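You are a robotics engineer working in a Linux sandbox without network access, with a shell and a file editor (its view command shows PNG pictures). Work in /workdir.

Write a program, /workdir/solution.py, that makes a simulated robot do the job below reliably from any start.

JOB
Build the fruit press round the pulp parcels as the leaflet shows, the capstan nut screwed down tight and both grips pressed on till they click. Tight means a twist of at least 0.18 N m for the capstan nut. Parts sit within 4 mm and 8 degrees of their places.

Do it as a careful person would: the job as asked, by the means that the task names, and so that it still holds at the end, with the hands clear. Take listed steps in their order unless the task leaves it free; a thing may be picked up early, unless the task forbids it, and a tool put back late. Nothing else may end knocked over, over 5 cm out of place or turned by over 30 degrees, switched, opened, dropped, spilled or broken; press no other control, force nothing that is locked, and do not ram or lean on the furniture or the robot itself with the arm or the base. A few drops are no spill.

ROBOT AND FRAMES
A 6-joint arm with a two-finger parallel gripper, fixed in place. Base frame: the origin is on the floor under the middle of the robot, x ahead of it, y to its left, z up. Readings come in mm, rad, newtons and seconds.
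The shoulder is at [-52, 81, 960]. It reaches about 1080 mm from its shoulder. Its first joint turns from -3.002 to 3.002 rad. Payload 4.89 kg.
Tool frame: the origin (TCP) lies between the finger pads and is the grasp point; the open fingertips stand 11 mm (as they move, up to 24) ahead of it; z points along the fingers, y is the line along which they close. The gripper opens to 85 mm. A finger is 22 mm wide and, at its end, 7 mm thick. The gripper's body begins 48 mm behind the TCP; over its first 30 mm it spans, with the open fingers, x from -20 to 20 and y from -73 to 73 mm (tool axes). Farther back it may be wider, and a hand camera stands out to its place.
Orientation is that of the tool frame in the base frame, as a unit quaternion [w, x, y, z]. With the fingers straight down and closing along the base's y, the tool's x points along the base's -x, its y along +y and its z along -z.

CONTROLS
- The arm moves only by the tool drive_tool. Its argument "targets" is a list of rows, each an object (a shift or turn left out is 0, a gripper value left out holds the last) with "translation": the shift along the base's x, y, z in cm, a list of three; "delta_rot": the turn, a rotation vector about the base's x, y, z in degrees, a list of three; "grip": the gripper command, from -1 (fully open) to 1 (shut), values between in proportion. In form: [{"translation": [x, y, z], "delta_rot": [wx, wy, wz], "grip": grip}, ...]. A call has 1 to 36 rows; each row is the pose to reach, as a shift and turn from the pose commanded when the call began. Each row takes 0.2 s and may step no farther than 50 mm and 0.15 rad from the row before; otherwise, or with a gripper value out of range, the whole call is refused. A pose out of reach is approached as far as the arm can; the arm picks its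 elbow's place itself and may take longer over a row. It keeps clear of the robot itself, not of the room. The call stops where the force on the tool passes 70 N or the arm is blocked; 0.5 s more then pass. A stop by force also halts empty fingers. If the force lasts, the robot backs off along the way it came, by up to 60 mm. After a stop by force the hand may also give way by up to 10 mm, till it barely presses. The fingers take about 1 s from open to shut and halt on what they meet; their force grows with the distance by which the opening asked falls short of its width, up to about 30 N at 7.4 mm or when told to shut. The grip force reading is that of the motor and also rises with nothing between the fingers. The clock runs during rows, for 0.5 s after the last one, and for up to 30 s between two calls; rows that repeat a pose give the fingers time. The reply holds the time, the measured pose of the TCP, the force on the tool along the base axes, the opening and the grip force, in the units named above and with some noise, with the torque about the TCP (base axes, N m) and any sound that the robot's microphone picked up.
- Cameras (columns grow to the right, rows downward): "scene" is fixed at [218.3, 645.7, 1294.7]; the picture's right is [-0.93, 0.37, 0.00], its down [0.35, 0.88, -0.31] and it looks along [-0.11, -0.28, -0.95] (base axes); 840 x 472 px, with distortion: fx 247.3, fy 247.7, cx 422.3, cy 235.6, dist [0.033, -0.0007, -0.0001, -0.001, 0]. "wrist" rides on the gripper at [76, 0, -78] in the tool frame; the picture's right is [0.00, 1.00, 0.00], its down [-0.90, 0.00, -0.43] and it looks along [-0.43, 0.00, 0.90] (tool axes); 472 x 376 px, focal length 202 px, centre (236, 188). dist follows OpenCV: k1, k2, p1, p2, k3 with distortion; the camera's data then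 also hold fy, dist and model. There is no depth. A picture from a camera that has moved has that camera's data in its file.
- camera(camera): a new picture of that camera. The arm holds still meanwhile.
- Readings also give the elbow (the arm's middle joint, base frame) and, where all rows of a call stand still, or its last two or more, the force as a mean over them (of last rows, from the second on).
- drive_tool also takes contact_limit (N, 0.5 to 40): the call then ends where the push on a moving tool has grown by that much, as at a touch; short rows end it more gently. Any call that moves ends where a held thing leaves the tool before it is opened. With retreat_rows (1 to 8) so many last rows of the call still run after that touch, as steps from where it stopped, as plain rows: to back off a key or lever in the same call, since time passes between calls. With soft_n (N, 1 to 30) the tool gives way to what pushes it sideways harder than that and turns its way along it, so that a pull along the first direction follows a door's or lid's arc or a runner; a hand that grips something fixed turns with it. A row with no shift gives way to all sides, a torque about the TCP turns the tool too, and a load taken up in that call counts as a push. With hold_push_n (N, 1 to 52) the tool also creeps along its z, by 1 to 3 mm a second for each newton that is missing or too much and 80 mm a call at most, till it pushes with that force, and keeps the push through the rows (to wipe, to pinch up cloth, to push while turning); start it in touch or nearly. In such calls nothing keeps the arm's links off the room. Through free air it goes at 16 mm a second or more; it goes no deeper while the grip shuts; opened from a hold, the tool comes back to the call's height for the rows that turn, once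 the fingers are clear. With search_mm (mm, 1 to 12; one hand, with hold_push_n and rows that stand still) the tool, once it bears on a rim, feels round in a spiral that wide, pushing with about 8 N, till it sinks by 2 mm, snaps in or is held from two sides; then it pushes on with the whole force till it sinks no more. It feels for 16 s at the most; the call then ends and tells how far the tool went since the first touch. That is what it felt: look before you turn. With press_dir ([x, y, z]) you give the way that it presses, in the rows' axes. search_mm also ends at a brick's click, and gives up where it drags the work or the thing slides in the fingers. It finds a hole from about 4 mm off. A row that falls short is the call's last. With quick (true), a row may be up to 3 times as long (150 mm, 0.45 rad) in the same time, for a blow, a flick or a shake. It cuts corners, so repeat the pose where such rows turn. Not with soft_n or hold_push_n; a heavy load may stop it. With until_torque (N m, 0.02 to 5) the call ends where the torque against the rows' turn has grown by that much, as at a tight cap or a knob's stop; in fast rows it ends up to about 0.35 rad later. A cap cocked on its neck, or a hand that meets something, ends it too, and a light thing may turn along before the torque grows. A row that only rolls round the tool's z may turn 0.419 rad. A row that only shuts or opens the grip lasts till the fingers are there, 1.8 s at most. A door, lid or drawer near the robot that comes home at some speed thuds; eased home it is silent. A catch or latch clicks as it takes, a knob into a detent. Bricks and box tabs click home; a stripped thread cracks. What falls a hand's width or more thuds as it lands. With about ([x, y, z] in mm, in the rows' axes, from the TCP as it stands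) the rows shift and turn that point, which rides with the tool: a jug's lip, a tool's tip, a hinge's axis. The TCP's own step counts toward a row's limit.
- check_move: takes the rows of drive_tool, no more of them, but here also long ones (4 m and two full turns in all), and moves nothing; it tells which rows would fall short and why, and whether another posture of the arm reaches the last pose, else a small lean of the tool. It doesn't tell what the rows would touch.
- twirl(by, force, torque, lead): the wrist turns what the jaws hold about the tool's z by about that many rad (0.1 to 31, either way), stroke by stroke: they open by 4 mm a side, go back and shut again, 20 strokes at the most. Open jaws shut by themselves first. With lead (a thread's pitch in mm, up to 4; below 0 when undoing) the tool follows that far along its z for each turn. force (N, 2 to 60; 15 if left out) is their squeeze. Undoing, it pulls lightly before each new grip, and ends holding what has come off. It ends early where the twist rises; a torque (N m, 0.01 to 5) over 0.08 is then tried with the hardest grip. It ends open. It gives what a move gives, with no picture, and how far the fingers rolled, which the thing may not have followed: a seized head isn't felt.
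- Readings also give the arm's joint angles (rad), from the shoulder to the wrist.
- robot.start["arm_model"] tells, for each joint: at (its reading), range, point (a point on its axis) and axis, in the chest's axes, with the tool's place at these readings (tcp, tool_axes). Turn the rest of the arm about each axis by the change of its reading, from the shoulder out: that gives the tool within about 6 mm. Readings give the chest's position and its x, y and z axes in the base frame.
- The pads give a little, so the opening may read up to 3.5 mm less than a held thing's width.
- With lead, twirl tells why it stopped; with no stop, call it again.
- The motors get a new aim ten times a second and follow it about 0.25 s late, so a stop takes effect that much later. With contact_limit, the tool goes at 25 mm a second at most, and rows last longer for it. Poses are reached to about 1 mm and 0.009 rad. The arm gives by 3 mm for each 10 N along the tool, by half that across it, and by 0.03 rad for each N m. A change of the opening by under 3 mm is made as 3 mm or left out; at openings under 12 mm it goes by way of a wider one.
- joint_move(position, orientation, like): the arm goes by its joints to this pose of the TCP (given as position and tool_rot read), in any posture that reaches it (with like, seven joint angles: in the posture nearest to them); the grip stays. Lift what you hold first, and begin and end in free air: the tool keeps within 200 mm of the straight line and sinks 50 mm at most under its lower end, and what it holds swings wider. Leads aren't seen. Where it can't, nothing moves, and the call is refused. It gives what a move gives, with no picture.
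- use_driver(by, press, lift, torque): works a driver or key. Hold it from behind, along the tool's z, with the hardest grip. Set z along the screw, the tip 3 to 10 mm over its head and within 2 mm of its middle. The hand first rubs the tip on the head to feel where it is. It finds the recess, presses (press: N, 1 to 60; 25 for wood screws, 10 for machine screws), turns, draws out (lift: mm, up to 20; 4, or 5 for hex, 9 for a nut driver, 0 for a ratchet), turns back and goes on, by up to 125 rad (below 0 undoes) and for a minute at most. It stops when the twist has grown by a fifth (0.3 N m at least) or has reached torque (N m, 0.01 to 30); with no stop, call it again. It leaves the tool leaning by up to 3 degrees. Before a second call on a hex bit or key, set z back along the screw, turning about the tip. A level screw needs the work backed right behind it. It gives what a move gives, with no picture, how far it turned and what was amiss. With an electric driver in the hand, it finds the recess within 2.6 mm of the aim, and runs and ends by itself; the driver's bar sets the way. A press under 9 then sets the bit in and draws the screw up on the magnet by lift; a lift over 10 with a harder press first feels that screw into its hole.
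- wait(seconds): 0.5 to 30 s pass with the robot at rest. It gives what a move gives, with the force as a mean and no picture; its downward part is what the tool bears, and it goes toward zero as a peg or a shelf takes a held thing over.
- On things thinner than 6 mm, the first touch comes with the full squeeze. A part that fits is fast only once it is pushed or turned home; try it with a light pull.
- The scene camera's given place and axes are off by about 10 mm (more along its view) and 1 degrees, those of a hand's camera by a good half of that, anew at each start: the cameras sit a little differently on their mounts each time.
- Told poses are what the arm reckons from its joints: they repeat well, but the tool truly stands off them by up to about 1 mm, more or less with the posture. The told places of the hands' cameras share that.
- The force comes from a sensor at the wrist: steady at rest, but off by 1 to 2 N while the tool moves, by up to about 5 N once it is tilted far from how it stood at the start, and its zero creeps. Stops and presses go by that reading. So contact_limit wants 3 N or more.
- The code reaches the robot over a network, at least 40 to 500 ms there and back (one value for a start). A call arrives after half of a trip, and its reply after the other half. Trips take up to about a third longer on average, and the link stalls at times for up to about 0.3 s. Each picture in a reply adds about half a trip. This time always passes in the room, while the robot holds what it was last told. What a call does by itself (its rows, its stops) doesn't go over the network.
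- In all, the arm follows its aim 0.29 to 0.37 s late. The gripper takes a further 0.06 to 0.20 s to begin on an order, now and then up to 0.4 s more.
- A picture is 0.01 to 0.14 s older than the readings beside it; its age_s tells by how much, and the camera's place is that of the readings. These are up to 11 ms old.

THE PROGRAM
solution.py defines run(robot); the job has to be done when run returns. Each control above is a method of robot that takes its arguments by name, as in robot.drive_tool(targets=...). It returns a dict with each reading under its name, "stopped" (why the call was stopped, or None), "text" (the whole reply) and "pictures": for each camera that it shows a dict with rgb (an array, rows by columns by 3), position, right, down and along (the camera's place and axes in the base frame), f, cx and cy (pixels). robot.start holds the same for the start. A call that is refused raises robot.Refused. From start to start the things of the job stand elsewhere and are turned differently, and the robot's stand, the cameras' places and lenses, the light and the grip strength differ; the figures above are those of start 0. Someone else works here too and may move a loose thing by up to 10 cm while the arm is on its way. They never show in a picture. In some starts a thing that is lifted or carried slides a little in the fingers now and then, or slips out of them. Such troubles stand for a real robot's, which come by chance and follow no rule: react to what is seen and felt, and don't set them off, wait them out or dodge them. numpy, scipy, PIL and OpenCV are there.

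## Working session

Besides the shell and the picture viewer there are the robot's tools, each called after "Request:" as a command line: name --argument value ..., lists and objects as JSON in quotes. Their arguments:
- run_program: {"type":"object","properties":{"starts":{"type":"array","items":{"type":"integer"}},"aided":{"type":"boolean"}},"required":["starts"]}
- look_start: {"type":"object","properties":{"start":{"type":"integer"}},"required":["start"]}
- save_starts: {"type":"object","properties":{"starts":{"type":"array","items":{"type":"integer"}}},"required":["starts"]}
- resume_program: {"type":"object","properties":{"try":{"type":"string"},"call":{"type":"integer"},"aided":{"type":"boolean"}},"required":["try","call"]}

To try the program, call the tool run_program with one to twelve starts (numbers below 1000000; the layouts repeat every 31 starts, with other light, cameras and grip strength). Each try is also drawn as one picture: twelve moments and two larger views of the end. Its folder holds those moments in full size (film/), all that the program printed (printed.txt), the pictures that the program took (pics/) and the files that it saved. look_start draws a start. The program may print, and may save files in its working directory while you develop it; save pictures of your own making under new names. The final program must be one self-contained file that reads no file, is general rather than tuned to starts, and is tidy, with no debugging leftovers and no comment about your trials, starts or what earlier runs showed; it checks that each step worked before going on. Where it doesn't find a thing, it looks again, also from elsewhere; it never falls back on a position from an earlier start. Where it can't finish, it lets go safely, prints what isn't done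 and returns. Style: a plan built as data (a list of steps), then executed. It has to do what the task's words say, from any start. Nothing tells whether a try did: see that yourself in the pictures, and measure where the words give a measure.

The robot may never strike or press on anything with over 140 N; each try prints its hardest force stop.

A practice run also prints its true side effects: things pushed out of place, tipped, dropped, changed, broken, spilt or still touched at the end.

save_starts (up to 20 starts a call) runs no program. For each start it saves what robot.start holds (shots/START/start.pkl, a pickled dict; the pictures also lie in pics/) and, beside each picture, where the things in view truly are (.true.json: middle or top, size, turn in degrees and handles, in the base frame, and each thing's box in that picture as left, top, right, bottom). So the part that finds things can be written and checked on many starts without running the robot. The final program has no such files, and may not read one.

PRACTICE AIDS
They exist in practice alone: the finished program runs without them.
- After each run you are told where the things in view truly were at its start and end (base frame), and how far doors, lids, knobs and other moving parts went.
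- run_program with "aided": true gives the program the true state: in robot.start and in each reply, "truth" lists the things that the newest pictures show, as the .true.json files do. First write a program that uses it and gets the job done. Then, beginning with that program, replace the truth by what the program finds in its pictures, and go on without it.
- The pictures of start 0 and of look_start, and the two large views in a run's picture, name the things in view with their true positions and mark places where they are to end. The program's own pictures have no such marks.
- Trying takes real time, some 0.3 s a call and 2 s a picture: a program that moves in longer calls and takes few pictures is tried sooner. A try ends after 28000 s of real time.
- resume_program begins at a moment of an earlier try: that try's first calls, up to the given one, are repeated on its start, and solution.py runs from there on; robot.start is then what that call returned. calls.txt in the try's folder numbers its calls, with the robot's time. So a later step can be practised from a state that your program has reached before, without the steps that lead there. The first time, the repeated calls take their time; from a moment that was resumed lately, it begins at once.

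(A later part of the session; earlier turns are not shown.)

View /workdir/v/t.png

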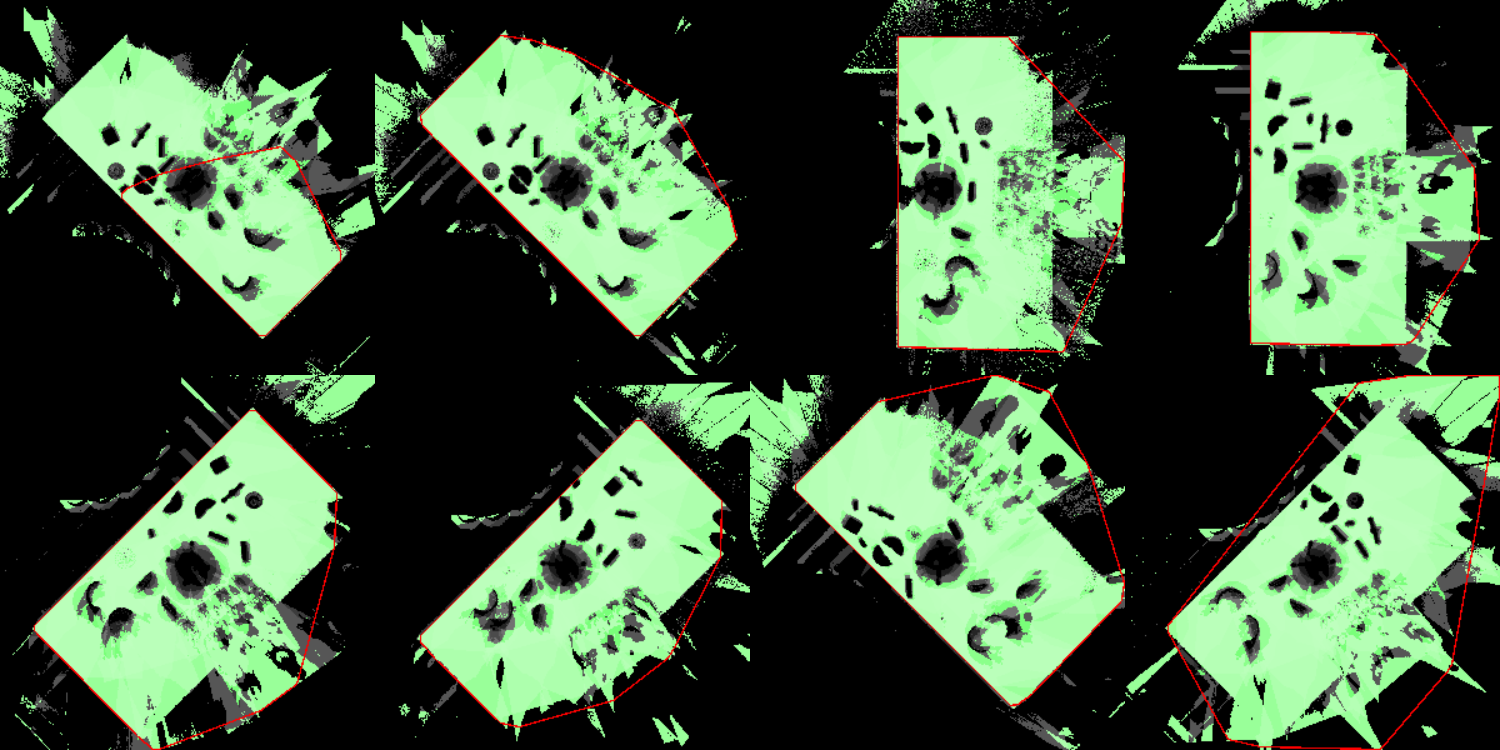

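```bash
cd /workdir; ls runs | tail -5; wc -l src/*.py; cat src/d_find.py
```

```text
047_start275
047_start276
047_start288
047_start291
047_start298
   244 src/a_geom.py
   169 src/b_parts.py
    67 src/base.py
   110 src/c_fit.py
   388 src/d_find.py
   208 src/e_arm.py
   402 src/f_plan.py
   322 src/g_scene.py
   438 src/h_job.py
    21 src/x1.py
    20 src/x10.py
    24 src/x11.py
    24 src/x2.py
    16 src/x3.py
     8 src/x4.py
    25 src/x5.py
    19 src/x6.py
    35 src/x7.py
    18 src/x8.py
    44 src/x9.py
     2 src/xd.py
   112 src/z_debug.py
  2716 total


# ---------------------------------------------------------------- finding parts in pictures

class Thing:
    """Something on the table or on the press, with the pose it is believed to have and the place it was fitted to."""

    def __init__(self, kind, pose, score=1.0):
        self.kind, self.pose, self.score = kind, pose, score
        self.shape, self.place = SHAPES[kind], np.eye(4)
        self.confirmed = False  # whether a search has found it just where it was believed to be

    @property
    def middle(self):
        return apply(self.pose, self.shape.middle)

    @property
    def top(self):
        return apply(self.pose, self.shape.hull)[:, 2].max()

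    @property
    def bottom(self):
        return apply(self.pose, self.shape.hull)[:, 2].min()

    @property
    def lean(self):
        """How far the part is tipped from the way it is laid out."""
        return np.arccos(min(1.0, self.pose[2, :3] @ lying(self.kind)[2, :3]))


def screens(things):
    return [(thing.shape, thing.pose) for thing in things]


def nudged(pose, dx, dy, dz, yaw, roll=0.0, pitch=0.0):
    moved = turn(roll, pitch, yaw) @ pose
    moved[:3, 3] = pose[:3, 3] + (dx, dy, dz)
    return moved


def silhouette(view, solids, pose, corner=(0, 0), size=None):
    mask = np.zeros(view.rgb.shape[:2] if size is None else (size, size), np.float32)
    for solid in solids:
        outline = np.clip(view.project(apply(pose, solid)) - corner, -4000, 4000)
        cv2.fillConvexPoly(mask, cv2.convexHull((outline * 8).astype(np.int32)), 1.0, cv2.LINE_8, 3)
    return mask


def fringe(mask, width):
    return cv2.dilate(mask, cv2.getStructuringElement(cv2.MORPH_ELLIPSE, (2 * width + 1,) * 2)) - mask


def table_tint(view):
    """The commonest nearly grey tint in the picture, as log red/green and log green/blue."""
    logs = np.log(view.rgb[:230].reshape(-1, 3) + 4.0)
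    tints = -np.diff(logs[(logs[:, 1] > 4.3) & (logs.max(1) < 5.5)])
    counts, bins, _ = np.histogram2d(*tints.T, bins=50, range=[(-0.25, 0.25)] * 2)
    peak = np.unravel_index(cv2.GaussianBlur(counts, None, 1.5).argmax(), counts.shape)
    return bins[list(peak)] + 0.005


def resemblance(colour, models):
    return np.max([1 / (1 + ((((colour - mean) / spread) ** 2).sum(-1) / 6) ** 3) for mean, spread in models], 0)


def same_colour(one, other):
    return one in COLOURS and other in COLOURS and resemblance(np.array(COLOURS[one])[:, 0], COLOURS[other]).max() > 0.3


class Finder:
    """Finds parts that rest on the table, by colour, outline and edges."""

    def __init__(self, table, tint):
        self.table, self.tint, self.top = table, tint, faces_of(arc(2000))

    def likeness(self, view, kind):
        """How much each pixel looks like the part, from 0 to 1, and NaN where the hand is in the way."""
        if kind not in view.maps:
            logs = np.log(view.rgb.astype(np.float32) + 4)
            tint = -np.diff(logs) - self.tint.astype(np.float32)
            free = cv2.dilate(silhouette(view, hand_solids(view.opening)[:11], view.tool), np.ones((5, 5))) == 0
            grey = free & (np.abs(tint).max(-1) < 0.06) & (logs[..., 1] > 4.2)
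            light = logs[..., 0] - (np.median(logs[..., 0][grey]) if grey.any() else 5.1)
            if kind == "table":
                like = (np.abs(tint).max(-1) < 0.11) & (light > -1.0)
            elif kind == "edge":
                slope = norm(cv2.morphologyEx(cv2.GaussianBlur(view.tones, None, 0.8), cv2.MORPH_GRADIENT, np.ones((3, 3))))
                like = cv2.GaussianBlur(cv2.dilate(np.clip(slope / 10 - 0.5, 0, 1), np.ones((3, 3))), None, 1.5)
            elif kind == "bore":
                dark = cv2.morphologyEx(light, cv2.MORPH_BLACKHAT, np.ones((21, 21)))
                plain = (np.abs(tint).max(-1) < 0.2) & (light > -0.55) & (dark < 0.15)
                like = np.clip(4 * dark - 0.6, 0, 1) * (cv2.blur(plain.astype(np.float32), (31, 31)) > 0.6)
            elif kind == "disc":
                dots = cv2.morphologyEx(light, cv2.MORPH_BLACKHAT, np.ones((7, 7)))
                plain = (np.abs(cv2.blur(tint, (5, 5)) - (0.04, 0.01)).max(-1) < 0.09) & (cv2.blur(light, (7, 7)) > -0.6)
                like = np.clip(cv2.blur(cv2.dilate(dots, np.ones((7, 7))) * plain, (5, 5)) * 4 - 0.25, 0, 1)
            else:
                view.maps["colour"] = np.dstack([tint, light])
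                like = resemblance(view.maps["colour"], COLOURS[kind])
            view.maps[kind] = np.where(free, like, np.nan).astype(np.float32)
        return view.maps[kind]

    def at_points(self, views, kind, points):
        """The likeness at a grid of points in the room, averaged over the pictures that show them."""
        values = np.array([cv2.remap(self.likeness(view, kind), view.project(points).astype(np.float32), None,
                                     cv2.INTER_NEAREST, borderValue=np.nan) for view in views])
        return np.nansum(values, 0) / (np.isfinite(values).sum(0) + 0.3)

    def grid(self, centre, span, height, cell=3.0):
        steps = np.arange(-span, span, cell)
        x, y = np.meshgrid(centre[0] + steps, centre[1] + steps)
        return np.dstack([x, y, np.full_like(x, self.table + height)])

    def resting(self, kind, point, yaw):
        return shift(point[0], point[1], self.table) @ turn(z=yaw) @ lying(kind)

    def find_top(self, views, centre):
        """Outlines the table top, so that the floor is not taken for a part."""
        points = self.grid(centre, 900, 0, 6.0)
        bare = cv2.morphologyEx((self.at_points(views, "table", points) > 0.6).astype(np.uint8), cv2.MORPH_OPEN, np.ones((5, 5)))
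        _, labels, stats, _ = cv2.connectedComponentsWithStats(bare)
        if len(stats) > 1:
            outline = points[labels == 1 + stats[1:, cv2.CC_STAT_AREA].argmax(), :2].astype(np.float32)
            self.top = faces_of(cv2.approxPolyDP(cv2.convexHull(outline), 6, True)[:, 0])

    def likely_spots(self, views, kind, centre, span, count, heights=None):
        """The places where a patch of the part's colour and size stands out."""
        extent = np.ptp(apply(lying(kind), SHAPES[kind].corners), axis=0)
        size = 0.11 * np.sqrt(extent[0] * extent[1])
        points, patch = 0.0, -np.inf
        for height in heights or [{"pan": FLOOR, "disc": 3}.get(kind, 0.6 * extent[2])]:
            level = self.grid(centre, span, height)
            over_top = depth_outside([self.top], level[..., :2].reshape(-1, 2)).reshape(level.shape[:2]) < 0
            like = (self.at_points(views, kind, level) * over_top).astype(np.float32)
            blob = cv2.GaussianBlur(like, None, size) - cv2.GaussianBlur(like, None, 2.2 * size)
            points, patch = np.where((blob > patch)[..., None], level, points), np.maximum(blob, patch)
        peaks = (patch >= cv2.dilate(patch, np.ones((int(3 * size),) * 2))) & (patch > 0.05)
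        peaks &= norm(points[..., :2] - SHOULDER[:2]) < FARTHEST
        return points[peaks][np.argsort(-patch[peaks])][:count]

    def shown(self, view, kind, point):
        """The share of the point's surroundings that the picture shows."""
        around = np.asarray(point) + prism(arc(0.7 * SHAPES[kind].radius, count=13), 0)[None]
        return np.isfinite(cv2.remap(self.likeness(view, kind), view.project(around).astype(np.float32), None,
                                     cv2.INTER_NEAREST, borderValue=np.nan)).mean()

    def best_views(self, views, kind, point, least=0.6):
        """The pictures that show the surroundings of the point, the clearest first."""
        ranked = []
        for view in views:
            ray = view.camera[:3, 3] - point
            shown = self.shown(view, kind, point)
            if shown > least:
                ranked.append((shown ** 3 * ray[2] / (ray @ ray), view))
        return [view for _, view in sorted(ranked, key=lambda entry: -entry[0])]

    def sweep(self, view, kind, point, height=0.0):
        """Slides and turns the part's outline over the picture near the point; gives the best distinct poses."""
        shape = SHAPES[kind]
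        scale = view.focal / norm(view.camera[:3, 3] - point)
        centre = view.project(point).round()
        half, play = int(1.5 * shape.radius * scale) + 8, int((8 + 0.4 * min(shape.radius, 100)) * scale) + 2
        patch = cv2.warpAffine(self.likeness(view, kind), np.c_[np.eye(2), half + play - centre], (2 * (half + play) + 1,) * 2,
                               flags=cv2.INTER_NEAREST, borderValue=np.nan)
        patch = np.nan_to_num(patch, nan=0.3)
        repeats = 1 if kind in LYING else SYMMETRY.get(kind, 1)
        tries = []
        for yaw in np.arange(0, 2 * np.pi / repeats, 10 * DEG if repeats < ROUND else 7):
            pose = raised(self.resting(kind, point, yaw), height)
            mask = silhouette(view, coloured(kind), pose, centre - half, 2 * half + 1)
            rim = fringe(mask, max(2, int(7 * scale)))
            match = cv2.matchTemplate(patch, mask / (mask.sum() + 1) - rim / (rim.sum() + 1), cv2.TM_CCORR)
            _, score, _, spot = cv2.minMaxLoc(match)
            moved = view.on_level([centre, centre + spot - play], point[2])
            tries.append((score, shift(*moved[1] - moved[0]) @ pose))
        scores = np.array([score for score, _ in tries])
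        peaks = np.flatnonzero((scores >= np.roll(scores, 1)) & (scores >= np.roll(scores, -1))
                               & (scores > max(0.25, scores.max() - 0.12)))
        return [tries[i][1] for i in sorted(peaks, key=lambda i: -scores[i])[:3]]

    def contrast(self, view, kind, pose):
        """How much more the inside of the part's outline looks like it than the fringe outside does."""
        if kind == "disc" and (view.camera - pose)[:3, 3] @ pose[:3, 2] < 0:
            kind = "bore"
        like, mask = self.likeness(view, kind), silhouette(view, coloured(kind), pose)
        inner, outer = view.maps.get(("dimmed", kind), like)[mask > 0], like[fringe(mask, 4) > 0]
        return np.subtract(*(np.nansum(some) / (np.isfinite(some).sum() + 1) for some in (inner, outer)))

    def rated(self, views, kind, pose):
        """The part that fits the pictures near this pose, scored by its edges and its colour."""
        fitted, agreement, _ = refine(views, kind, pose, (8, 8, 0.7, 0.15), (6, 4, 3, 2, 1.5))
        if agreement < 0.6 and SHAPES[kind].radius > 50:
            fitted, agreement, _ = max((fitted, agreement, 0), refine(views, kind, pose, (14, 14, 0.7, 0.2), (15, 12, 9, 6, 3, 1.5)),
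                                       key=lambda fit: fit[1])
        contrast = np.mean([self.contrast(view, kind, fitted) for view in views])
        return Thing(kind, fitted, agreement + 0.5 * contrast if agreement > 0.3 and contrast > 0.2 else 0.0)

    def best_fit(self, views, kind, poses):
        """The best scoring part near one of these poses or near a pose that looks like it."""
        best = max((self.rated(views, kind, pose) for pose in poses), key=lambda thing: thing.score)
        for _ in range(3 if best.score else 0):
            rivals = [self.rated(views, kind, best.pose @ change) for change in LOOKALIKES.get(kind, ())]
            rival = max([best] + rivals, key=lambda thing: thing.score)
            if rival is best:
                break
            best = rival
        return best

    def find(self, views, kind, centre, span, count=9):
        """Everything within the span of the centre that may be such a part, the likeliest first."""
        found = []
        for spot in self.likely_spots(views, kind, centre, span, count):
            chosen = self.best_views(views, kind, spot)[:3]
            poses = self.sweep(chosen[0], kind, spot) if chosen else []
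            if poses:
                found.append(self.best_fit(chosen, kind, poses))
        return sorted((thing for thing in found if thing.score > 0.55), key=lambda thing: -thing.score)

    def blank_out(self, view, kind, things):
        """Leaves the known things that have the part's colour out of the picture, and allows for the pan's shade."""
        like, shade = self.likeness(view, kind), silhouette(view, [ring(140, 0)], things[0].pose) > 0
        blank = np.zeros(like.shape, np.uint8)
        for thing in things:
            mask = (silhouette(view, thing.shape.solids, thing.pose) > 0) & np.isfinite(like)
            shade &= ~mask
            if thing.kind == "pan" or thing.bottom > self.table + FLOOR - 5:
                blank[mask] = same_colour(thing.kind, kind)
            elif mask.any() and (thing.kind, kind) != ("holder", "staple"):
                blank[mask] |= thing.kind == "leaflet" or like[mask].mean() > 0.2
        if kind in COLOURS:
            shaded = [(np.multiply(mean, (1.45, 1.25, 1)) - (0, 0, 0.35), spread) for mean, spread in COLOURS[kind]]
            like[shade] = np.maximum(like[shade], resemblance(view.maps["colour"][shade], shaded))
        view.maps["dimmed", kind] = like / (1 + blank)
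        like[cv2.dilate(blank, np.ones((5, 5))) > 0] = np.nan

    def match_outlines(self, view, kind, point, attitudes):
        """Slides the part's outline in each attitude over the picture; gives the scores and the rays to the best places."""
        shape, solids, half, play = SHAPES[kind], coloured(kind), 30, 14
        zoom = 22 * norm(view.camera[:3, 3] - point) / (view.focal * shape.radius)
        centre = view.project(point)
        like = cv2.GaussianBlur(np.nan_to_num(self.likeness(view, kind), nan=0.3), None, 0.4 / zoom)
        patch = cv2.warpAffine(like, np.c_[zoom * np.eye(2), half + play - zoom * centre], (2 * (half + play) + 1,) * 2, borderValue=0.3)
        corners = (np.vstack(solids) - shape.middle) @ attitudes[:, :3, :3].transpose(0, 2, 1) + point
        outlines = (8 * np.clip(half + zoom * (view.project(corners) - centre), -500, 500)).astype(np.int32)
        splits, scores, pixels = np.cumsum([len(solid) for solid in solids])[:-1], [], []
        for outline in outlines:
            mask = np.zeros((2 * half + 1,) * 2, np.float32)
            for piece in np.split(outline, splits):
                cv2.fillConvexPoly(mask, cv2.convexHull(piece), 1.0, cv2.LINE_8, 3)
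            rim = fringe(mask, 3)
            _, score, _, spot = cv2.minMaxLoc(cv2.matchTemplate(patch, mask / (mask.sum() + 1) - rim / (rim.sum() + 1), cv2.TM_CCORR))
            scores.append(score)
            pixels.append(centre + (np.array(spot) - play) / zoom)
        return np.array(scores), unit(view.on_level(pixels, 0.0) - view.camera[:3, 3])

    def tumbled_poses(self, views, kind, point):
        """Poses near the point, any side up, in which the part's outline matches the pictures; the best first."""
        shape, rests = SHAPES[kind], rests_of(kind)
        ups = np.vstack([rests, directions(60)])
        if SYMMETRY.get(kind) == ROUND:
            ups = ups[np.unique(np.round(np.arccos(ups[:, 2]) / (10 * DEG)), return_index=True)[1]]
        attitudes = np.array([turn(z=yaw * DEG) @ levelling(up) for up in ups for yaw in range(0, 360, 15)])
        scores, rays = map(np.array, zip(*(self.match_outlines(view, kind, point, attitudes) for view in views)))
        eyes = np.array([view.camera[:3, 3] for view in views])[:, None, :, None]
        across = np.eye(3) - rays[..., None] * rays[..., None, :]
        middles = np.linalg.solve(across.sum(0) + 1e-3 * np.eye(3), (across @ eyes).sum(0) + 1e-3 * point[:, None])
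        scores = scores.mean(0) - 0.5 * norm((across @ (middles - eyes))[..., 0]).mean(0) / shape.radius
        poses = []
        for index in np.argsort(-scores)[:150]:
            pose = tidiest(kind, shift(*middles[index, :, 0]) @ attitudes[index] @ shift(*-shape.middle))
            pose = raised(pose, max(0, self.table - apply(pose, shape.hull)[:, 2].min()))
            same = alike(kind, pose)
            if scores[index] > 0.15 and not any(near(one, other, np.inf, 20 * DEG) for one in same for other in poses[:12]):
                poses.append(pose)
        return poses[:12]

    def upturned_discs(self, views, centre, span):
        """Poses of the disc, its plain side up, that put its bore on a dark spot and its rim on edges; the best first."""
        attitudes = np.array([inverse(levelling(axis)) for axis in directions(700) if axis[2] < -0.2])
        ranked = []
        for spot in self.likely_spots(views, "bore", centre, span, 25, range(28, 110, 8)):
            rims = spot + ring(58.5, 0) @ attitudes[:, :3, :3].transpose(0, 2, 1)
            scores = self.at_points(self.best_views(views, "bore", spot, 0.5)[:3] or views, "edge", rims).mean(1)
            ranked.append((scores.max(), shift(*spot) @ attitudes[scores.argmax()]))
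        return [pose for score, pose in sorted(ranked, key=lambda entry: -entry[0])[:4] if score > 0.4]

    def rated_freely(self, views, kind, pose, known, spread=(6, 6, 6, 0.2, 0.2, 0.2), reaches=(8, 6, 4, 3, 2, 1.5)):
        """The part that fits the pictures near this pose, free to tip, scored by its edges and its colour."""
        shape = SHAPES[kind]
        middle = apply(pose, shape.middle)
        nearby = [other for other in known if norm(other.middle - middle) < other.shape.radius + shape.radius + 50]

        def scene(x):
            return [(view, view.camera, shape, about(middle, twist(x)) @ pose, screens(nearby)) for view in views]
        x, agreement, _ = fit_edges(scene, spread, reaches)
        pose = about(middle, twist(x)) @ pose
        contrast = np.average([self.contrast(view, kind, pose) for view in views],
                              weights=[1 + len(view.visible(shape, pose, screens(nearby))) for view in views])
        thing = Thing(kind, pose)
        buried = sum((depth_outside(other.shape.faces, apply(inverse(other.pose) @ pose, shape.core[:300])) < 0).mean()
                     for other in nearby)
        sunk = max(0, self.table - 2 - thing.bottom) + 50 * max(0, buried - 0.2)
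        in_pan = apply(inverse(known[0].pose) @ pose, shape.hull)
        heights = in_pan[norm(in_pan[:, :2]) < 92, 2] - FLOOR
        sunk += max(0, min(heights.max(initial=0), -3 - heights.min(initial=0)))
        at_rest = thing.bottom < self.table + 6 and (rests_of(kind) @ pose[2, :3]).max() > np.cos(15 * DEG)
        steady = at_rest or any(touch(thing, other) for other in nearby)
        thing.score = agreement + 0.5 * contrast - 0.03 * sunk - (0 if steady else 0.25) if contrast > 0.15 else 0.0
        return thing

    def find_fallen(self, views, kind, centre, span, known, places=()):
        """The likeliest such part round the centre or near the places, whichever way it lies and whatever it lies on."""
        for view in views:
            self.blank_out(view, kind, known)
        found = [Thing(kind, np.eye(4), 0.0)]
        for place in places:
            middle, height = apply(place, SHAPES[kind].middle), place[2, 3] + 4 - self.table
            swept = [pose for view in views for pose in self.sweep(view, kind, middle, height)]
            found += [self.rated_freely(views, kind, pose, known) for pose in [place, raised(place, 8)] + swept]
        found += [self.rated_freely(self.best_views(views, kind, thing.middle, 0.2)[:3], kind, thing.pose, known)
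                  for thing in self.find(views, kind, centre, span, 3) if kind != "staple"]
        if kind == "disc":
            found += [self.rated_freely(views, kind, pose, known) for pose in self.upturned_discs(views, centre, span)]
        for spot in self.likely_spots(views, kind, centre, span, 4, (6, 20, 40, 65, 95, 125, 150, 175, 200)):
            chosen = self.best_views(views, kind, spot, 0.2)[:3]
            if len(chosen) > 1 and max(thing.score for thing in found) < 0.95:
                found += [self.rated_freely(chosen, kind, pose, known) for pose in self.tumbled_poses(chosen, kind, spot)]
        best = max(found, key=lambda thing: thing.score)
        for _ in range(3 if best.score else 0):
            rivals = [self.rated_freely(views, kind, best.pose @ change, known) for change in [np.eye(4), *LOOKALIKES.get(kind, ())]]
            best = max([best] + rivals, key=lambda thing: thing.score)
        best.pose = tidiest(kind, best.pose)
        if best.score and best.lean < 12 * DEG:
            level = about(best.middle, levelling(best.pose[:3, :3] @ lying(kind)[2, :3])) @ best.pose
            level = self.rated_freely(views, kind, level, known, (3, 3, 3, 1e-6, 1e-6, 0.1), (4, 3, 2, 1.5))
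            best = level if level.score > best.score - 0.08 else best
        if best.bottom < self.table + 2.5:
            best.pose = raised(best.pose, self.table - best.bottom)
        return best

    def find_leaflet(self, views, pan):
        """The leaflet's stand behind the pan, told by its three rows of four drawings."""
        out = bearing(pan[:3, 3])
        centre = pan[:3, 3] + 250 * np.array([np.cos(out), np.sin(out), 0])
        rows = [(back, cv2.GaussianBlur(self.at_points(views, "leaflet", self.grid(centre, 600, height, 6.0)), None, 1.5))
                for back, height in ((22, 41), (64, 119), (105, 195))]
        best = (0.2, None)
        for yaw in out + np.arange(-60, 61, 3) * DEG:
            total = np.zeros((100, 100))
            for back, like in rows:
                for side in range(-4, 5):
                    x, y = 50 + np.round(turn(z=yaw)[:2, :2] @ (back, 52.5 * side) / 6).astype(int)
                    total += like[y:y + 100, x:x + 100] * (1 / 12 if side % 2 else -1 / 15)
            if total.max() > best[0]:
                y, x = np.unravel_index(total.argmax(), total.shape)
                best = (total.max(), self.resting("leaflet", centre + (6 * x - 300, 6 * y - 300, 0), yaw))
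        return None if best[1] is None else Thing("leaflet", best[1], best[0])


def refine(views, kind, pose, spread, reaches, others=()):
    """Shifts a part and turns it (with four spreads, about the upright only) until its edges fit the pictures."""
    def scene(x):
        return [(view, view.camera, SHAPES[kind], nudged(pose, *x), others) for view in views]
    x, agreement, count = fit_edges(scene, spread, reaches)
    return nudged(pose, *x), agreement, count


def touch(one, other):
    """Whether two things are so close that one may be resting on the other."""
    return other.shape.skin_tree.query(apply(inverse(other.pose) @ one.pose, one.shape.skin[::2]))[0].min() < 7


def overlap(one, other):
    """Whether two things would take up the same room."""
    if norm(one.middle - other.middle) > one.shape.radius + other.shape.radius:
        return False
    return any((depth_outside(a.shape.faces, apply(inverse(a.pose) @ b.pose, b.shape.skin[::3])) < -1.5).mean() > 0.03
               for a, b in ((one, other), (other, one))) or norm(one.middle - other.middle) < 12


def choose(candidates, wanted, known):
    """Picks the best candidates, as many of each kind as are wanted, that leave room for each other."""
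    chosen = []
    for thing in sorted(candidates, key=lambda thing: -thing.score):
        if (sum(other.kind == thing.kind for other in chosen) < wanted.count(thing.kind)
                and not any(overlap(thing, other) for other in known + chosen)):
            chosen.append(thing)
    return chosen
```

```bash
cd /workdir; cat src/h_job.py
```

```text
# ---------------------------------------------------------------- the job

TOUCH, FIRM, PULL = 6.0, 13.0, 18.0
NUDGES = [(0, 0), (0, 0), (0, 0)] + [tuple(point) for point in arc(1.8, 0, 300, 6)]
PITCH, TIGHT = 2.0, 0.32
GRIP_PUSHES = (14, 22, 31, 41, 52)


def sits_at(thing, place):
    count = SYMMETRY.get(thing.kind, 1)
    turned = 0 if count == ROUND else wrap(count * (heading(thing.pose) - heading(place))) / count
    return norm((thing.pose - place)[:3, 3]) < 3.2 and abs(turned) < 6.5 * DEG and thing.pose[2, 2] > np.cos(5 * DEG)


class Job:
    """The steps of building the press."""

    def __init__(self, robot):
        self.arm = Arm(robot)
        self.scene = Scene(self.arm)
        self.part = None  # the part being worked on, whose pose is in doubt after a setback
        self.move = None  # the move being made
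        self.failed = []  # the grasps of this step that did not get the part into its place
        self.dead_ends = 0  # how often in this step no grasp was found, so that the part had to be measured anew

    def persist(self, action, *arguments):
        """Does a step, with further goes after setbacks."""
        self.failed, self.dead_ends, setbacks = [], 0, set()
        for _ in range(20):
            try:
                action(self, *arguments)
                self.part = self.move = None
                return
            except Setback as setback:
                setbacks.add(str(setback))
                self.recover()
        raise Trouble("; ".join(sorted(setbacks)))

    def recover(self):
        """Gets back to an empty hand in free air."""
        arm, scene = self.arm, self.scene
        for tries_left in (3, 2, 1, 0):
            try:
                arm.rest()
                if scene.held and (arm.gripping or (self.move.width < 7 and not arm.dropped)):
                    (self.put_back if tries_left else self.let_go)()
                elif scene.held:
                    scene.held.pose, scene.held = arm.tool @ scene.hold, None
                elif arm.gripping:
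                    arm.set_opening(arm.opening + RELEASE_PLAY)
                self.rise(max(scene.finder.table + 105, lowest(arm.aim, arm.opening) + 20))
                break
            except Setback:
                continue
        if self.move:
            self.failed.append(self.move.grasp)
        scene.mislay(self.part)
        self.part = self.move = None

    # Planning

    def wary(self, grasps):
        """The grasps, with a higher cost for those that have failed."""
        return [(cost + sum(near(grasp, other, 8, 20 * DEG) for other in self.failed) ** 2, grasp, width)
                for cost, grasp, width in grasps]

    def ways_to_fit(self, kind):
        """Moves towards fitting a part of this kind, from the most direct one on; some may be empty."""
        scene = self.scene
        rooms = [(thing, scene.room(thing)) for thing in scene.parts(kind)]
        standing = [(thing, room) for thing, room in rooms if thing.lean < SLIGHT_LEAN]
        places = sorted(scene.free_places(kind), key=lambda place: -distance_out(place[:3, 3]))
        # The far staple or grip goes first, as its place leaves the hand fewer ways to come.
        targets = [pose for place in places[:1 if kind in ("staple", "grip") else 2] for pose in alike(kind, place)]
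        grasps = self.wary(grasps_of(kind))
        seating = [entry for entry in grasps if kind != "nut" or entry[1][2, 2] < -0.999]
        yield cheapest(best_transfer(room, thing, targets, seating) for thing, room in standing)
        pinches = [(thing, room, self.wary(pinches_of(thing, room.table))) for thing, room in rooms]
        if kind == "staple":
            targets = [pose for place in places for pose in alike(kind, place)]
            yield cheapest(best_pinch(room, thing, some, targets) for thing, room, some in pinches)
            flat = self.wary(pinches_of(Thing(kind, FLAT_STAPLE), 0.0))
            yield cheapest(best_detour(room, thing, some, room.free_spots(kind), targets, flat) for thing, room, some in pinches)
        else:
            yield cheapest(best_detour(room, thing, grasps, room.free_spots(kind), targets, seating) for thing, room in standing)
        yield cheapest(best_pinch(room, thing, some) for thing, room, some in pinches)
        skewed = [(thing, room, self.wary(pinches_of(thing, room.table, SKEWS))) for thing, room in rooms]
        yield cheapest(best_pinch(room, thing, some) for thing, room, some in skewed)
        yield cheapest(self.best_clearing(thing, some + more) for (thing, _, some), (_, _, more) in zip(pinches, skewed))

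    def best_clearing(self, wanted, pinches):
        """The easiest way to move aside a part that keeps the hand from the wanted one."""
        scene = self.scene
        others = [other for other in scene.loose if other is not wanted and other.kind != "staple" and other.lean < SLIGHT_LEAN]
        bare = scene.room().only([thing for thing in scene.things(wanted) if thing not in others])
        move, moves = best_pinch(bare, wanted, pinches), []
        if not move.thing:
            return move
        tool, opening = move.source @ move.grasp, opened(move.width)
        arm = [np.linspace(start, end, 9) for start, end, _ in Posture(tool).links]
        shunned = np.vstack(arm + [apply(tool, hand_bulk(round(opening)).corners)])[:, :2]

        def in_the_way(thing):
            return bare.only([thing]).crowding(tool, opening, back=move.back) == np.inf

        for other in filter(in_the_way, others):
            room = scene.room(other)
            spots = (spot for spot in room.free_spots(other.kind, shunned) if not in_the_way(Thing(other.kind, spot)))
            moves.append(best_detour(room, other, self.wary(grasps_of(other.kind)), spots))
        return cheapest(moves)

    def choose_move(self, kind):
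        """The most direct move that is not too hard, else the easiest one."""
        moves = []
        for move in self.ways_to_fit(kind):
            moves.append(move._replace(cost=move.cost + 3 * len(moves)))
            if cheapest(moves).cost < 20 + 4 * len(moves):
                break
        if not cheapest(moves).thing:
            self.part, self.dead_ends = self.scene.parts(kind)[0], self.dead_ends + 1
            raise (Setback if self.dead_ends < 4 else Trouble)(f"there is no way to take hold of the {kind}")
        return cheapest(moves)

    # Handling

    def reach_for(self, thing, tool, opening, back=STRAIGHT_UP):
        """Looks at a part once more and brings the hand to this pose by it."""
        arm, scene, planned = self.arm, self.scene, thing.pose
        outside = shift(*back) @ tool
        hover = max(8, thing.top + 22 - lowest(outside, opening))
        wide = scene.room().gaps(raised(outside, hover), hand_bulk(85)).min() > 10
        scene.go(within_reach(raised(outside, hover)), 85.0 if wide else opening)
        view = arm.look()
        if not scene.recheck(view, thing):
            self.part = thing
            raise Setback(f"the {thing.kind} was not where it had been")
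        scene.watch_neighbours(view, thing)
        change = thing.pose @ inverse(planned)
        change = raised(change, max(0, scene.finder.table + 2 - lowest(change @ tool, opening)))
        tool, outside = change @ tool, shift(*back) @ change @ tool
        if not near(thing.pose, planned, 7, 0.15) or scene.room(thing).crowding(tool, opening, 1.0, back) == np.inf:
            self.move = None
            raise Setback(f"the {thing.kind} needs another grasp")
        self.part = thing
        arm.move(within_reach(raised(outside, hover - 8)), opening=opening)
        if back.any() and arm.feel(outside, TOUCH, slow_end=0):
            raise Setback(f"the hand met something on its way down to the {thing.kind}")
        if arm.feel(tool, TOUCH, slow_end=0):
            if back.any():
                arm.move(outside, step=10.0)
            raise Setback(f"the hand met something on its way in to the {thing.kind}")

    def take(self, move):
        """Picks a part up."""
        arm, scene, thing, self.move = self.arm, self.scene, move.thing, move
        self.reach_for(thing, move.source @ move.grasp, opened(move.width), move.back)
        arm.set_opening(0.0)
        if not (self.has_hold() and arm.opening < move.width + 6):
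            arm.set_opening(opened(move.width))
            arm.move(shift(*move.back) @ arm.aim, step=10.0)
            raise Setback(f"the fingers missed the {thing.kind}")
        scene.held, scene.hold, arm.clicks, arm.dropped = thing, inverse(move.grasp), 0, False
        self.move = move._replace(source=shift(*move.out[:2]) @ arm.aim @ scene.hold)
        for offset in (move.out, max(0, 25 - move.out[2]) * UP):
            if offset.any() and arm.feel(within_reach(shift(*offset) @ arm.aim), PULL, slow_end=0):
                self.move = move._replace(source=arm.aim @ scene.hold)
                raise Setback(f"the {thing.kind} did not come up with the hand")
        self.check_hold()

    def has_hold(self):
        return self.arm.opening > 0.4 * self.move.width - 2

    def check_hold(self):
        """Measures how the part sits in the hand; gives the picture."""
        view = self.arm.look()
        if not (self.has_hold() and self.scene.refit_held(view)):
            raise Setback(f"the {self.scene.held.kind} has slipped")
        self.move = self.move._replace(width=min(self.move.width, self.arm.opening + 3.5))
        return view

    def rise(self, level):
        """Goes straight up till the fingertips are at this level."""
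        lack = level - lowest(self.arm.aim, self.arm.opening)
        if lack > 0:
            self.arm.move(within_reach(raised(self.arm.aim, lack), CARRYING_LEAN), step=10.0)

    def let_go(self):
        """Opens the fingers a little and draws clear of the part."""
        arm, scene = self.arm, self.scene
        thing, scene.held = scene.held, None
        thing.pose = arm.tool @ scene.hold
        opening = opened(max(arm.opening, self.move.width), RELEASE_PLAY)
        arm.set_opening(opening)
        back = withdrawal(thing.kind, thing.pose, inverse(scene.hold), opening)
        if back.any():
            arm.feel(shift(*back) @ arm.aim, TOUCH, slow_end=0)
        self.rise(thing.top + 25)
        return thing

    def put_down(self, spot):
        """Sets the part in the hand on the table, at this spot if the hand can get there."""
        arm, scene = self.arm, self.scene
        thing, room, grasp = scene.held, scene.room(), inverse(scene.hold)
        tool, opening = spot @ grasp, opened(self.move.width, RELEASE_PLAY)
        if awkwardness(tool) + room.crowding(tool, opening, 0.5, withdrawal(thing.kind, spot, grasp, opening)) == np.inf:
            spot = best_release(room, thing, grasp, self.move.width)[1]
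            if spot is None:
                raise Setback(f"there is no room to put the {thing.kind} down")
        scene.go(within_reach(raised(spot, 25) @ grasp))
        seen = scene.refit_held(arm.look())
        if seen:
            arm.move(raised(spot, 14) @ inverse(scene.hold))
        arm.feel(raised(spot, -3) @ inverse(scene.hold), TOUCH, slow_end=10)
        if arm.dropped or not self.has_hold():
            raise Setback(f"the {thing.kind} has slipped")
        self.let_go().pose = spot
        if not seen or thing.lean > 0.02 or thing.bottom > room.table + 1:
            scene.mislay(thing)

    def put_back(self):
        """Takes the part in the hand back to where it came from."""
        taken_at = self.move.source @ self.move.grasp
        self.scene.go(within_reach(raised(taken_at, 25 + self.scene.held.shape.radius)), high=True)
        self.arm.feel(raised(taken_at, -1), TOUCH, slow_end=12)
        self.let_go()

    # Fitting

    def lower_into(self, place):
        """Brings the part in the hand down into its place on the press; gives that place in its carrier's frame."""
        arm, scene = self.arm, self.scene
        kind, opening = scene.held.kind, opened(self.move.width, RELEASE_PLAY)
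        carrier, _, stations, entered = SEATS[kind]
        local = inverse(scene.frame(carrier)) @ place

        def tool_at(outward, upward, nudge=(0, 0)):
            spot = scene.frame(carrier) @ local
            out = (spot - scene.axis)[:2, 3] / max(1.0, gap(spot, scene.axis))
            return within_reach(shift(*outward * out + nudge, upward) @ spot @ inverse(scene.hold), CARRYING_LEAN)

        def height():
            return (arm.tool @ scene.hold - scene.frame(carrier) @ local)[2, 3]

        scene.go(tool_at(stations[0][0], stations[0][1] + 8))
        for attempt, nudge in enumerate(NUDGES):
            if not scene.refit_press(self.check_hold()):
                scene.press_astray = True
                raise Setback("the press was not where it had been")
            room = scene.room()
            if room.crowding(tool_at(0, 0), opening, -0.7) == np.inf:
                _, place = room.easiest(kind, alike(kind, scene.frame(carrier) @ local), inverse(scene.hold), opening)
                if place is None:
                    raise Setback(f"the {kind} has turned too far in the fingers")
                local = inverse(scene.frame(carrier)) @ place
                scene.go(tool_at(stations[0][0], stations[0][1] + 8))
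                continue
            arm.move(tool_at(*stations[0], nudge))
            if not any(arm.feel(tool_at(*station, nudge), TOUCH, slow_end=0) for station in stations[1:-1]):
                arm.feel(tool_at(stations[-1][0], -3, nudge), TOUCH, slow_start=12 if len(stations) == 2 else 6, slow_end=8)
            if not arm.dropped and height() > entered and attempt in (1, 4):
                arm.press_down(FIRM, search_mm=3)
            if not arm.dropped and height() > (entered if kind == "nut" else 2.5):
                arm.feel(raised(arm.aim, -4 - height()), FIRM, slow_start=6, slow_end=8)
            if arm.dropped or not self.has_hold():
                raise Setback(f"the {kind} has slipped")
            if height() < entered:
                return local
            arm.move(raised(arm.aim, stations[0][1] + 3 - height()), step=10.0)
        raise Setback(f"the {kind} does not go into its place")

    def bring(self, kind):
        """Fetches a part and lowers it into its place, which it gives in its carrier's frame; the part is still held."""
        for _ in range(6):
            self.part = self.move = None
            move = self.choose_move(kind)
            self.take(move)
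            if self.scene.over_press(move.target[:3, 3]):
                return self.lower_into(move.target)
            self.put_down(move.target)
            self.failed.append(move.grasp)
        raise Setback(f"the {kind} could not be brought to the press")

    def leave(self, local):
        """Leaves the part in the hand at its place on the press."""
        thing = self.let_go()
        thing.pose = self.scene.frame(SEATS[thing.kind].carrier) @ local
        self.scene.add_to_press(thing, local)
        return thing

    def sits_right(self, thing):
        """Looks from up to three sides whether the part sits at its place."""
        scene = self.scene
        for aside in np.array([0, 65, -65]) * DEG:
            view = scene.overlook(thing.middle, aside, 230)
            scene.refit_press(view)
            place = scene.frame(SEATS[thing.kind].carrier) @ thing.place
            agreement = scene.refit_on_press(view, thing, [place] + [place @ change for change in LOOKALIKES.get(thing.kind, ())])
            if agreement < 0.55:
                agreement = scene.refit_on_press(view, thing, [raised(place, up) for up in (0, 5, 10, 16)], (4, 4, 3, 0.1))
            if agreement > 0.45 and sits_at(thing, place):
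                thing.pose = raised(thing.pose, (place - thing.pose)[2, 3])
                return True
        return False

    def reach_hub(self, nut):
        """Brings the open fingers round the nut's hub, across its arms."""
        def tool():
            return raised(min((pose @ grasps_of("nut")[0][1] for pose in alike("nut", nut.pose)), key=awkwardness), 1)
        self.scene.go(raised(tool(), 65), opened(HOLDS["nut"][0]))
        self.scene.refit_press(self.arm.look())
        self.arm.move(raised(tool(), 30))
        if self.arm.feel(tool(), TOUCH, slow_end=0):
            raise Setback("the hand met something on its way down to the nut")

    def look_at_nut(self, nut):
        self.rise(nut.top + 25)
        view = self.scene.overlook(nut.middle, near=200)
        self.scene.refit_nut(view, nut)
        self.scene.refit_press(view)
        return self.scene.refit_nut(view, nut)

    # The steps

    def look_round(self):
        self.scene.take_stock(self.scene.measure_pan(self.scene.spot_pan()))

    def fit(self, kind):
        """Puts a part in its place on the press, unless one is found sitting there already."""
        scene = self.scene
        for thing, place in itertools.product(scene.parts(kind), scene.free_places(kind)):
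            if sits_at(thing, place):
                place = max(alike(kind, place), key=lambda same: same[:3, 0] @ thing.pose[:3, 0])
                thing.pose = shift(*thing.pose[:2, 3], place[2, 3]) @ turn(z=heading(thing.pose))
                scene.add_to_press(thing, inverse(scene.frame(SEATS[kind].carrier)) @ place)
                return
        if not self.sits_right(self.leave(self.bring(kind))):
            raise Setback(f"the {kind} does not stay in its place")

    def screw_down_nut(self):
        """Sets the nut on the spindle, if it is not there yet, and twirls it till it is tight on the plate."""
        arm, scene = self.arm, self.scene
        for nut in scene.on_press("nut"):
            if not self.look_at_nut(nut):
                self.part = nut
                raise Setback("the nut is not on the spindle")
            self.reach_hub(nut)
        if not scene.on_press("nut"):
            self.bring("nut")
            scene.held.pose = arm.tool @ scene.hold
            scene.add_to_press(scene.held, np.eye(4))
            scene.held = self.part = None
        nut, seat = scene.on_press("nut")[0], (scene.axis @ SEATS["nut"].places[0])[2, 3]
        over_nut = (arm.tool - nut.pose)[2, 3]
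        for _ in range(6):
            level = arm.tool[2, 3]
            tight = arm.twirl(by=19, lead=PITCH, torque=TIGHT)
            nut.pose = raised(nut.pose, arm.tool[2, 3] - level)
            seen = scene.refit_nut(arm.look(), nut)
            if not seen or (tight and nut.pose[2, 3] - seat < 3):
                break
            if tight:
                arm.twirl(by=-5, lead=-PITCH)
            else:
                arm.move(raised(arm.aim, min(0, nut.pose[2, 3] + over_nut + 1 - arm.aim[2, 3])))
        if not (self.look_at_nut(nut) and tight and nut.pose[2, 3] - seat < 3):
            raise Setback("the nut does not come down tight on the plate")

    def press_on_grip(self):
        """Sets a grip on a pin and presses on its top till it clicks."""
        arm, scene = self.arm, self.scene
        grip = self.leave(self.bring("grip"))
        top = np.array([*grip.pose[:2, 3], grip.top])
        tool = hand_pose(top - lowest(FINGERS_DOWN, 0.0) * UP, bearing(top))
        scene.go(raised(tool, 22), 85.0)
        view = arm.look()
        scene.refit_press(view)
        scene.refit_on_press(view, grip)
        tool[:2, 3] = grip.pose[:2, 3]
        arm.set_opening(0.0)
        arm.move(raised(tool, 12))
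        touching = arm.feel(raised(tool, -6), TOUCH, slow_end=12)
        for force in GRIP_PUSHES:
            if touching and not arm.clicks:
                arm.press_down(force)
        self.rise(grip.top + 25)
        if not arm.clicks:
            raise Setback("the grip did not click")

    def check_nut(self):
        """Twists the nut once more, in case the work on the grips has loosened it."""
        arm, scene = self.arm, self.scene
        nut = scene.on_press("nut")[0]
        self.reach_hub(nut)
        arm.set_opening(0.0)
        before = arm.tool
        tight = not arm.follow([arm.aim @ turn(z=0.015 * (row + 1)) for row in range(36)], until_torque=TIGHT)
        for thing in [nut] + scene.on_press("grip"):
            thing.pose = about(nut.pose[:3, 3], turn(z=heading(arm.tool @ inverse(before)))) @ thing.pose
        arm.set_opening(opened(HOLDS["nut"][0], RELEASE_PLAY))
        self.rise(nut.top + 110)
        if not tight:
            raise Setback("the nut has come loose")


PLAN = [
    ("find the pan and the parts", Job.look_round),
    ("drain disc over the spindle", Job.fit, "disc"),
    ("first pulp parcel", Job.fit, "parcel"),
    ("second pulp parcel", Job.fit, "parcel"),
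    ("first basket half", Job.fit, "half"),
    ("second basket half", Job.fit, "half"),
    ("first locking staple", Job.fit, "staple"),
    ("second locking staple", Job.fit, "staple"),
    ("first pressing board", Job.fit, "board"),
    ("second pressing board", Job.fit, "board"),
    ("first pressing block", Job.fit, "block"),
    ("second pressing block", Job.fit, "block"),
    ("pressure plate", Job.fit, "plate"),
    ("capstan nut screwed down tight", Job.screw_down_nut),
    ("first grip pressed on", Job.press_on_grip),
    ("second grip pressed on", Job.press_on_grip),
    ("check that the nut is still tight", Job.check_nut),
]


def run(robot):
    job = Job(robot)
    for number, (_, action, *arguments) in enumerate(PLAN):
        try:
            job.persist(action, *arguments)
        except (Trouble, robot.Refused) as trouble:
            job.recover()
            print("Stopped:", trouble)
            print("Not done:", "; ".join(step[0] for step in PLAN[number:]))
            return
    print("The press is built.")
```

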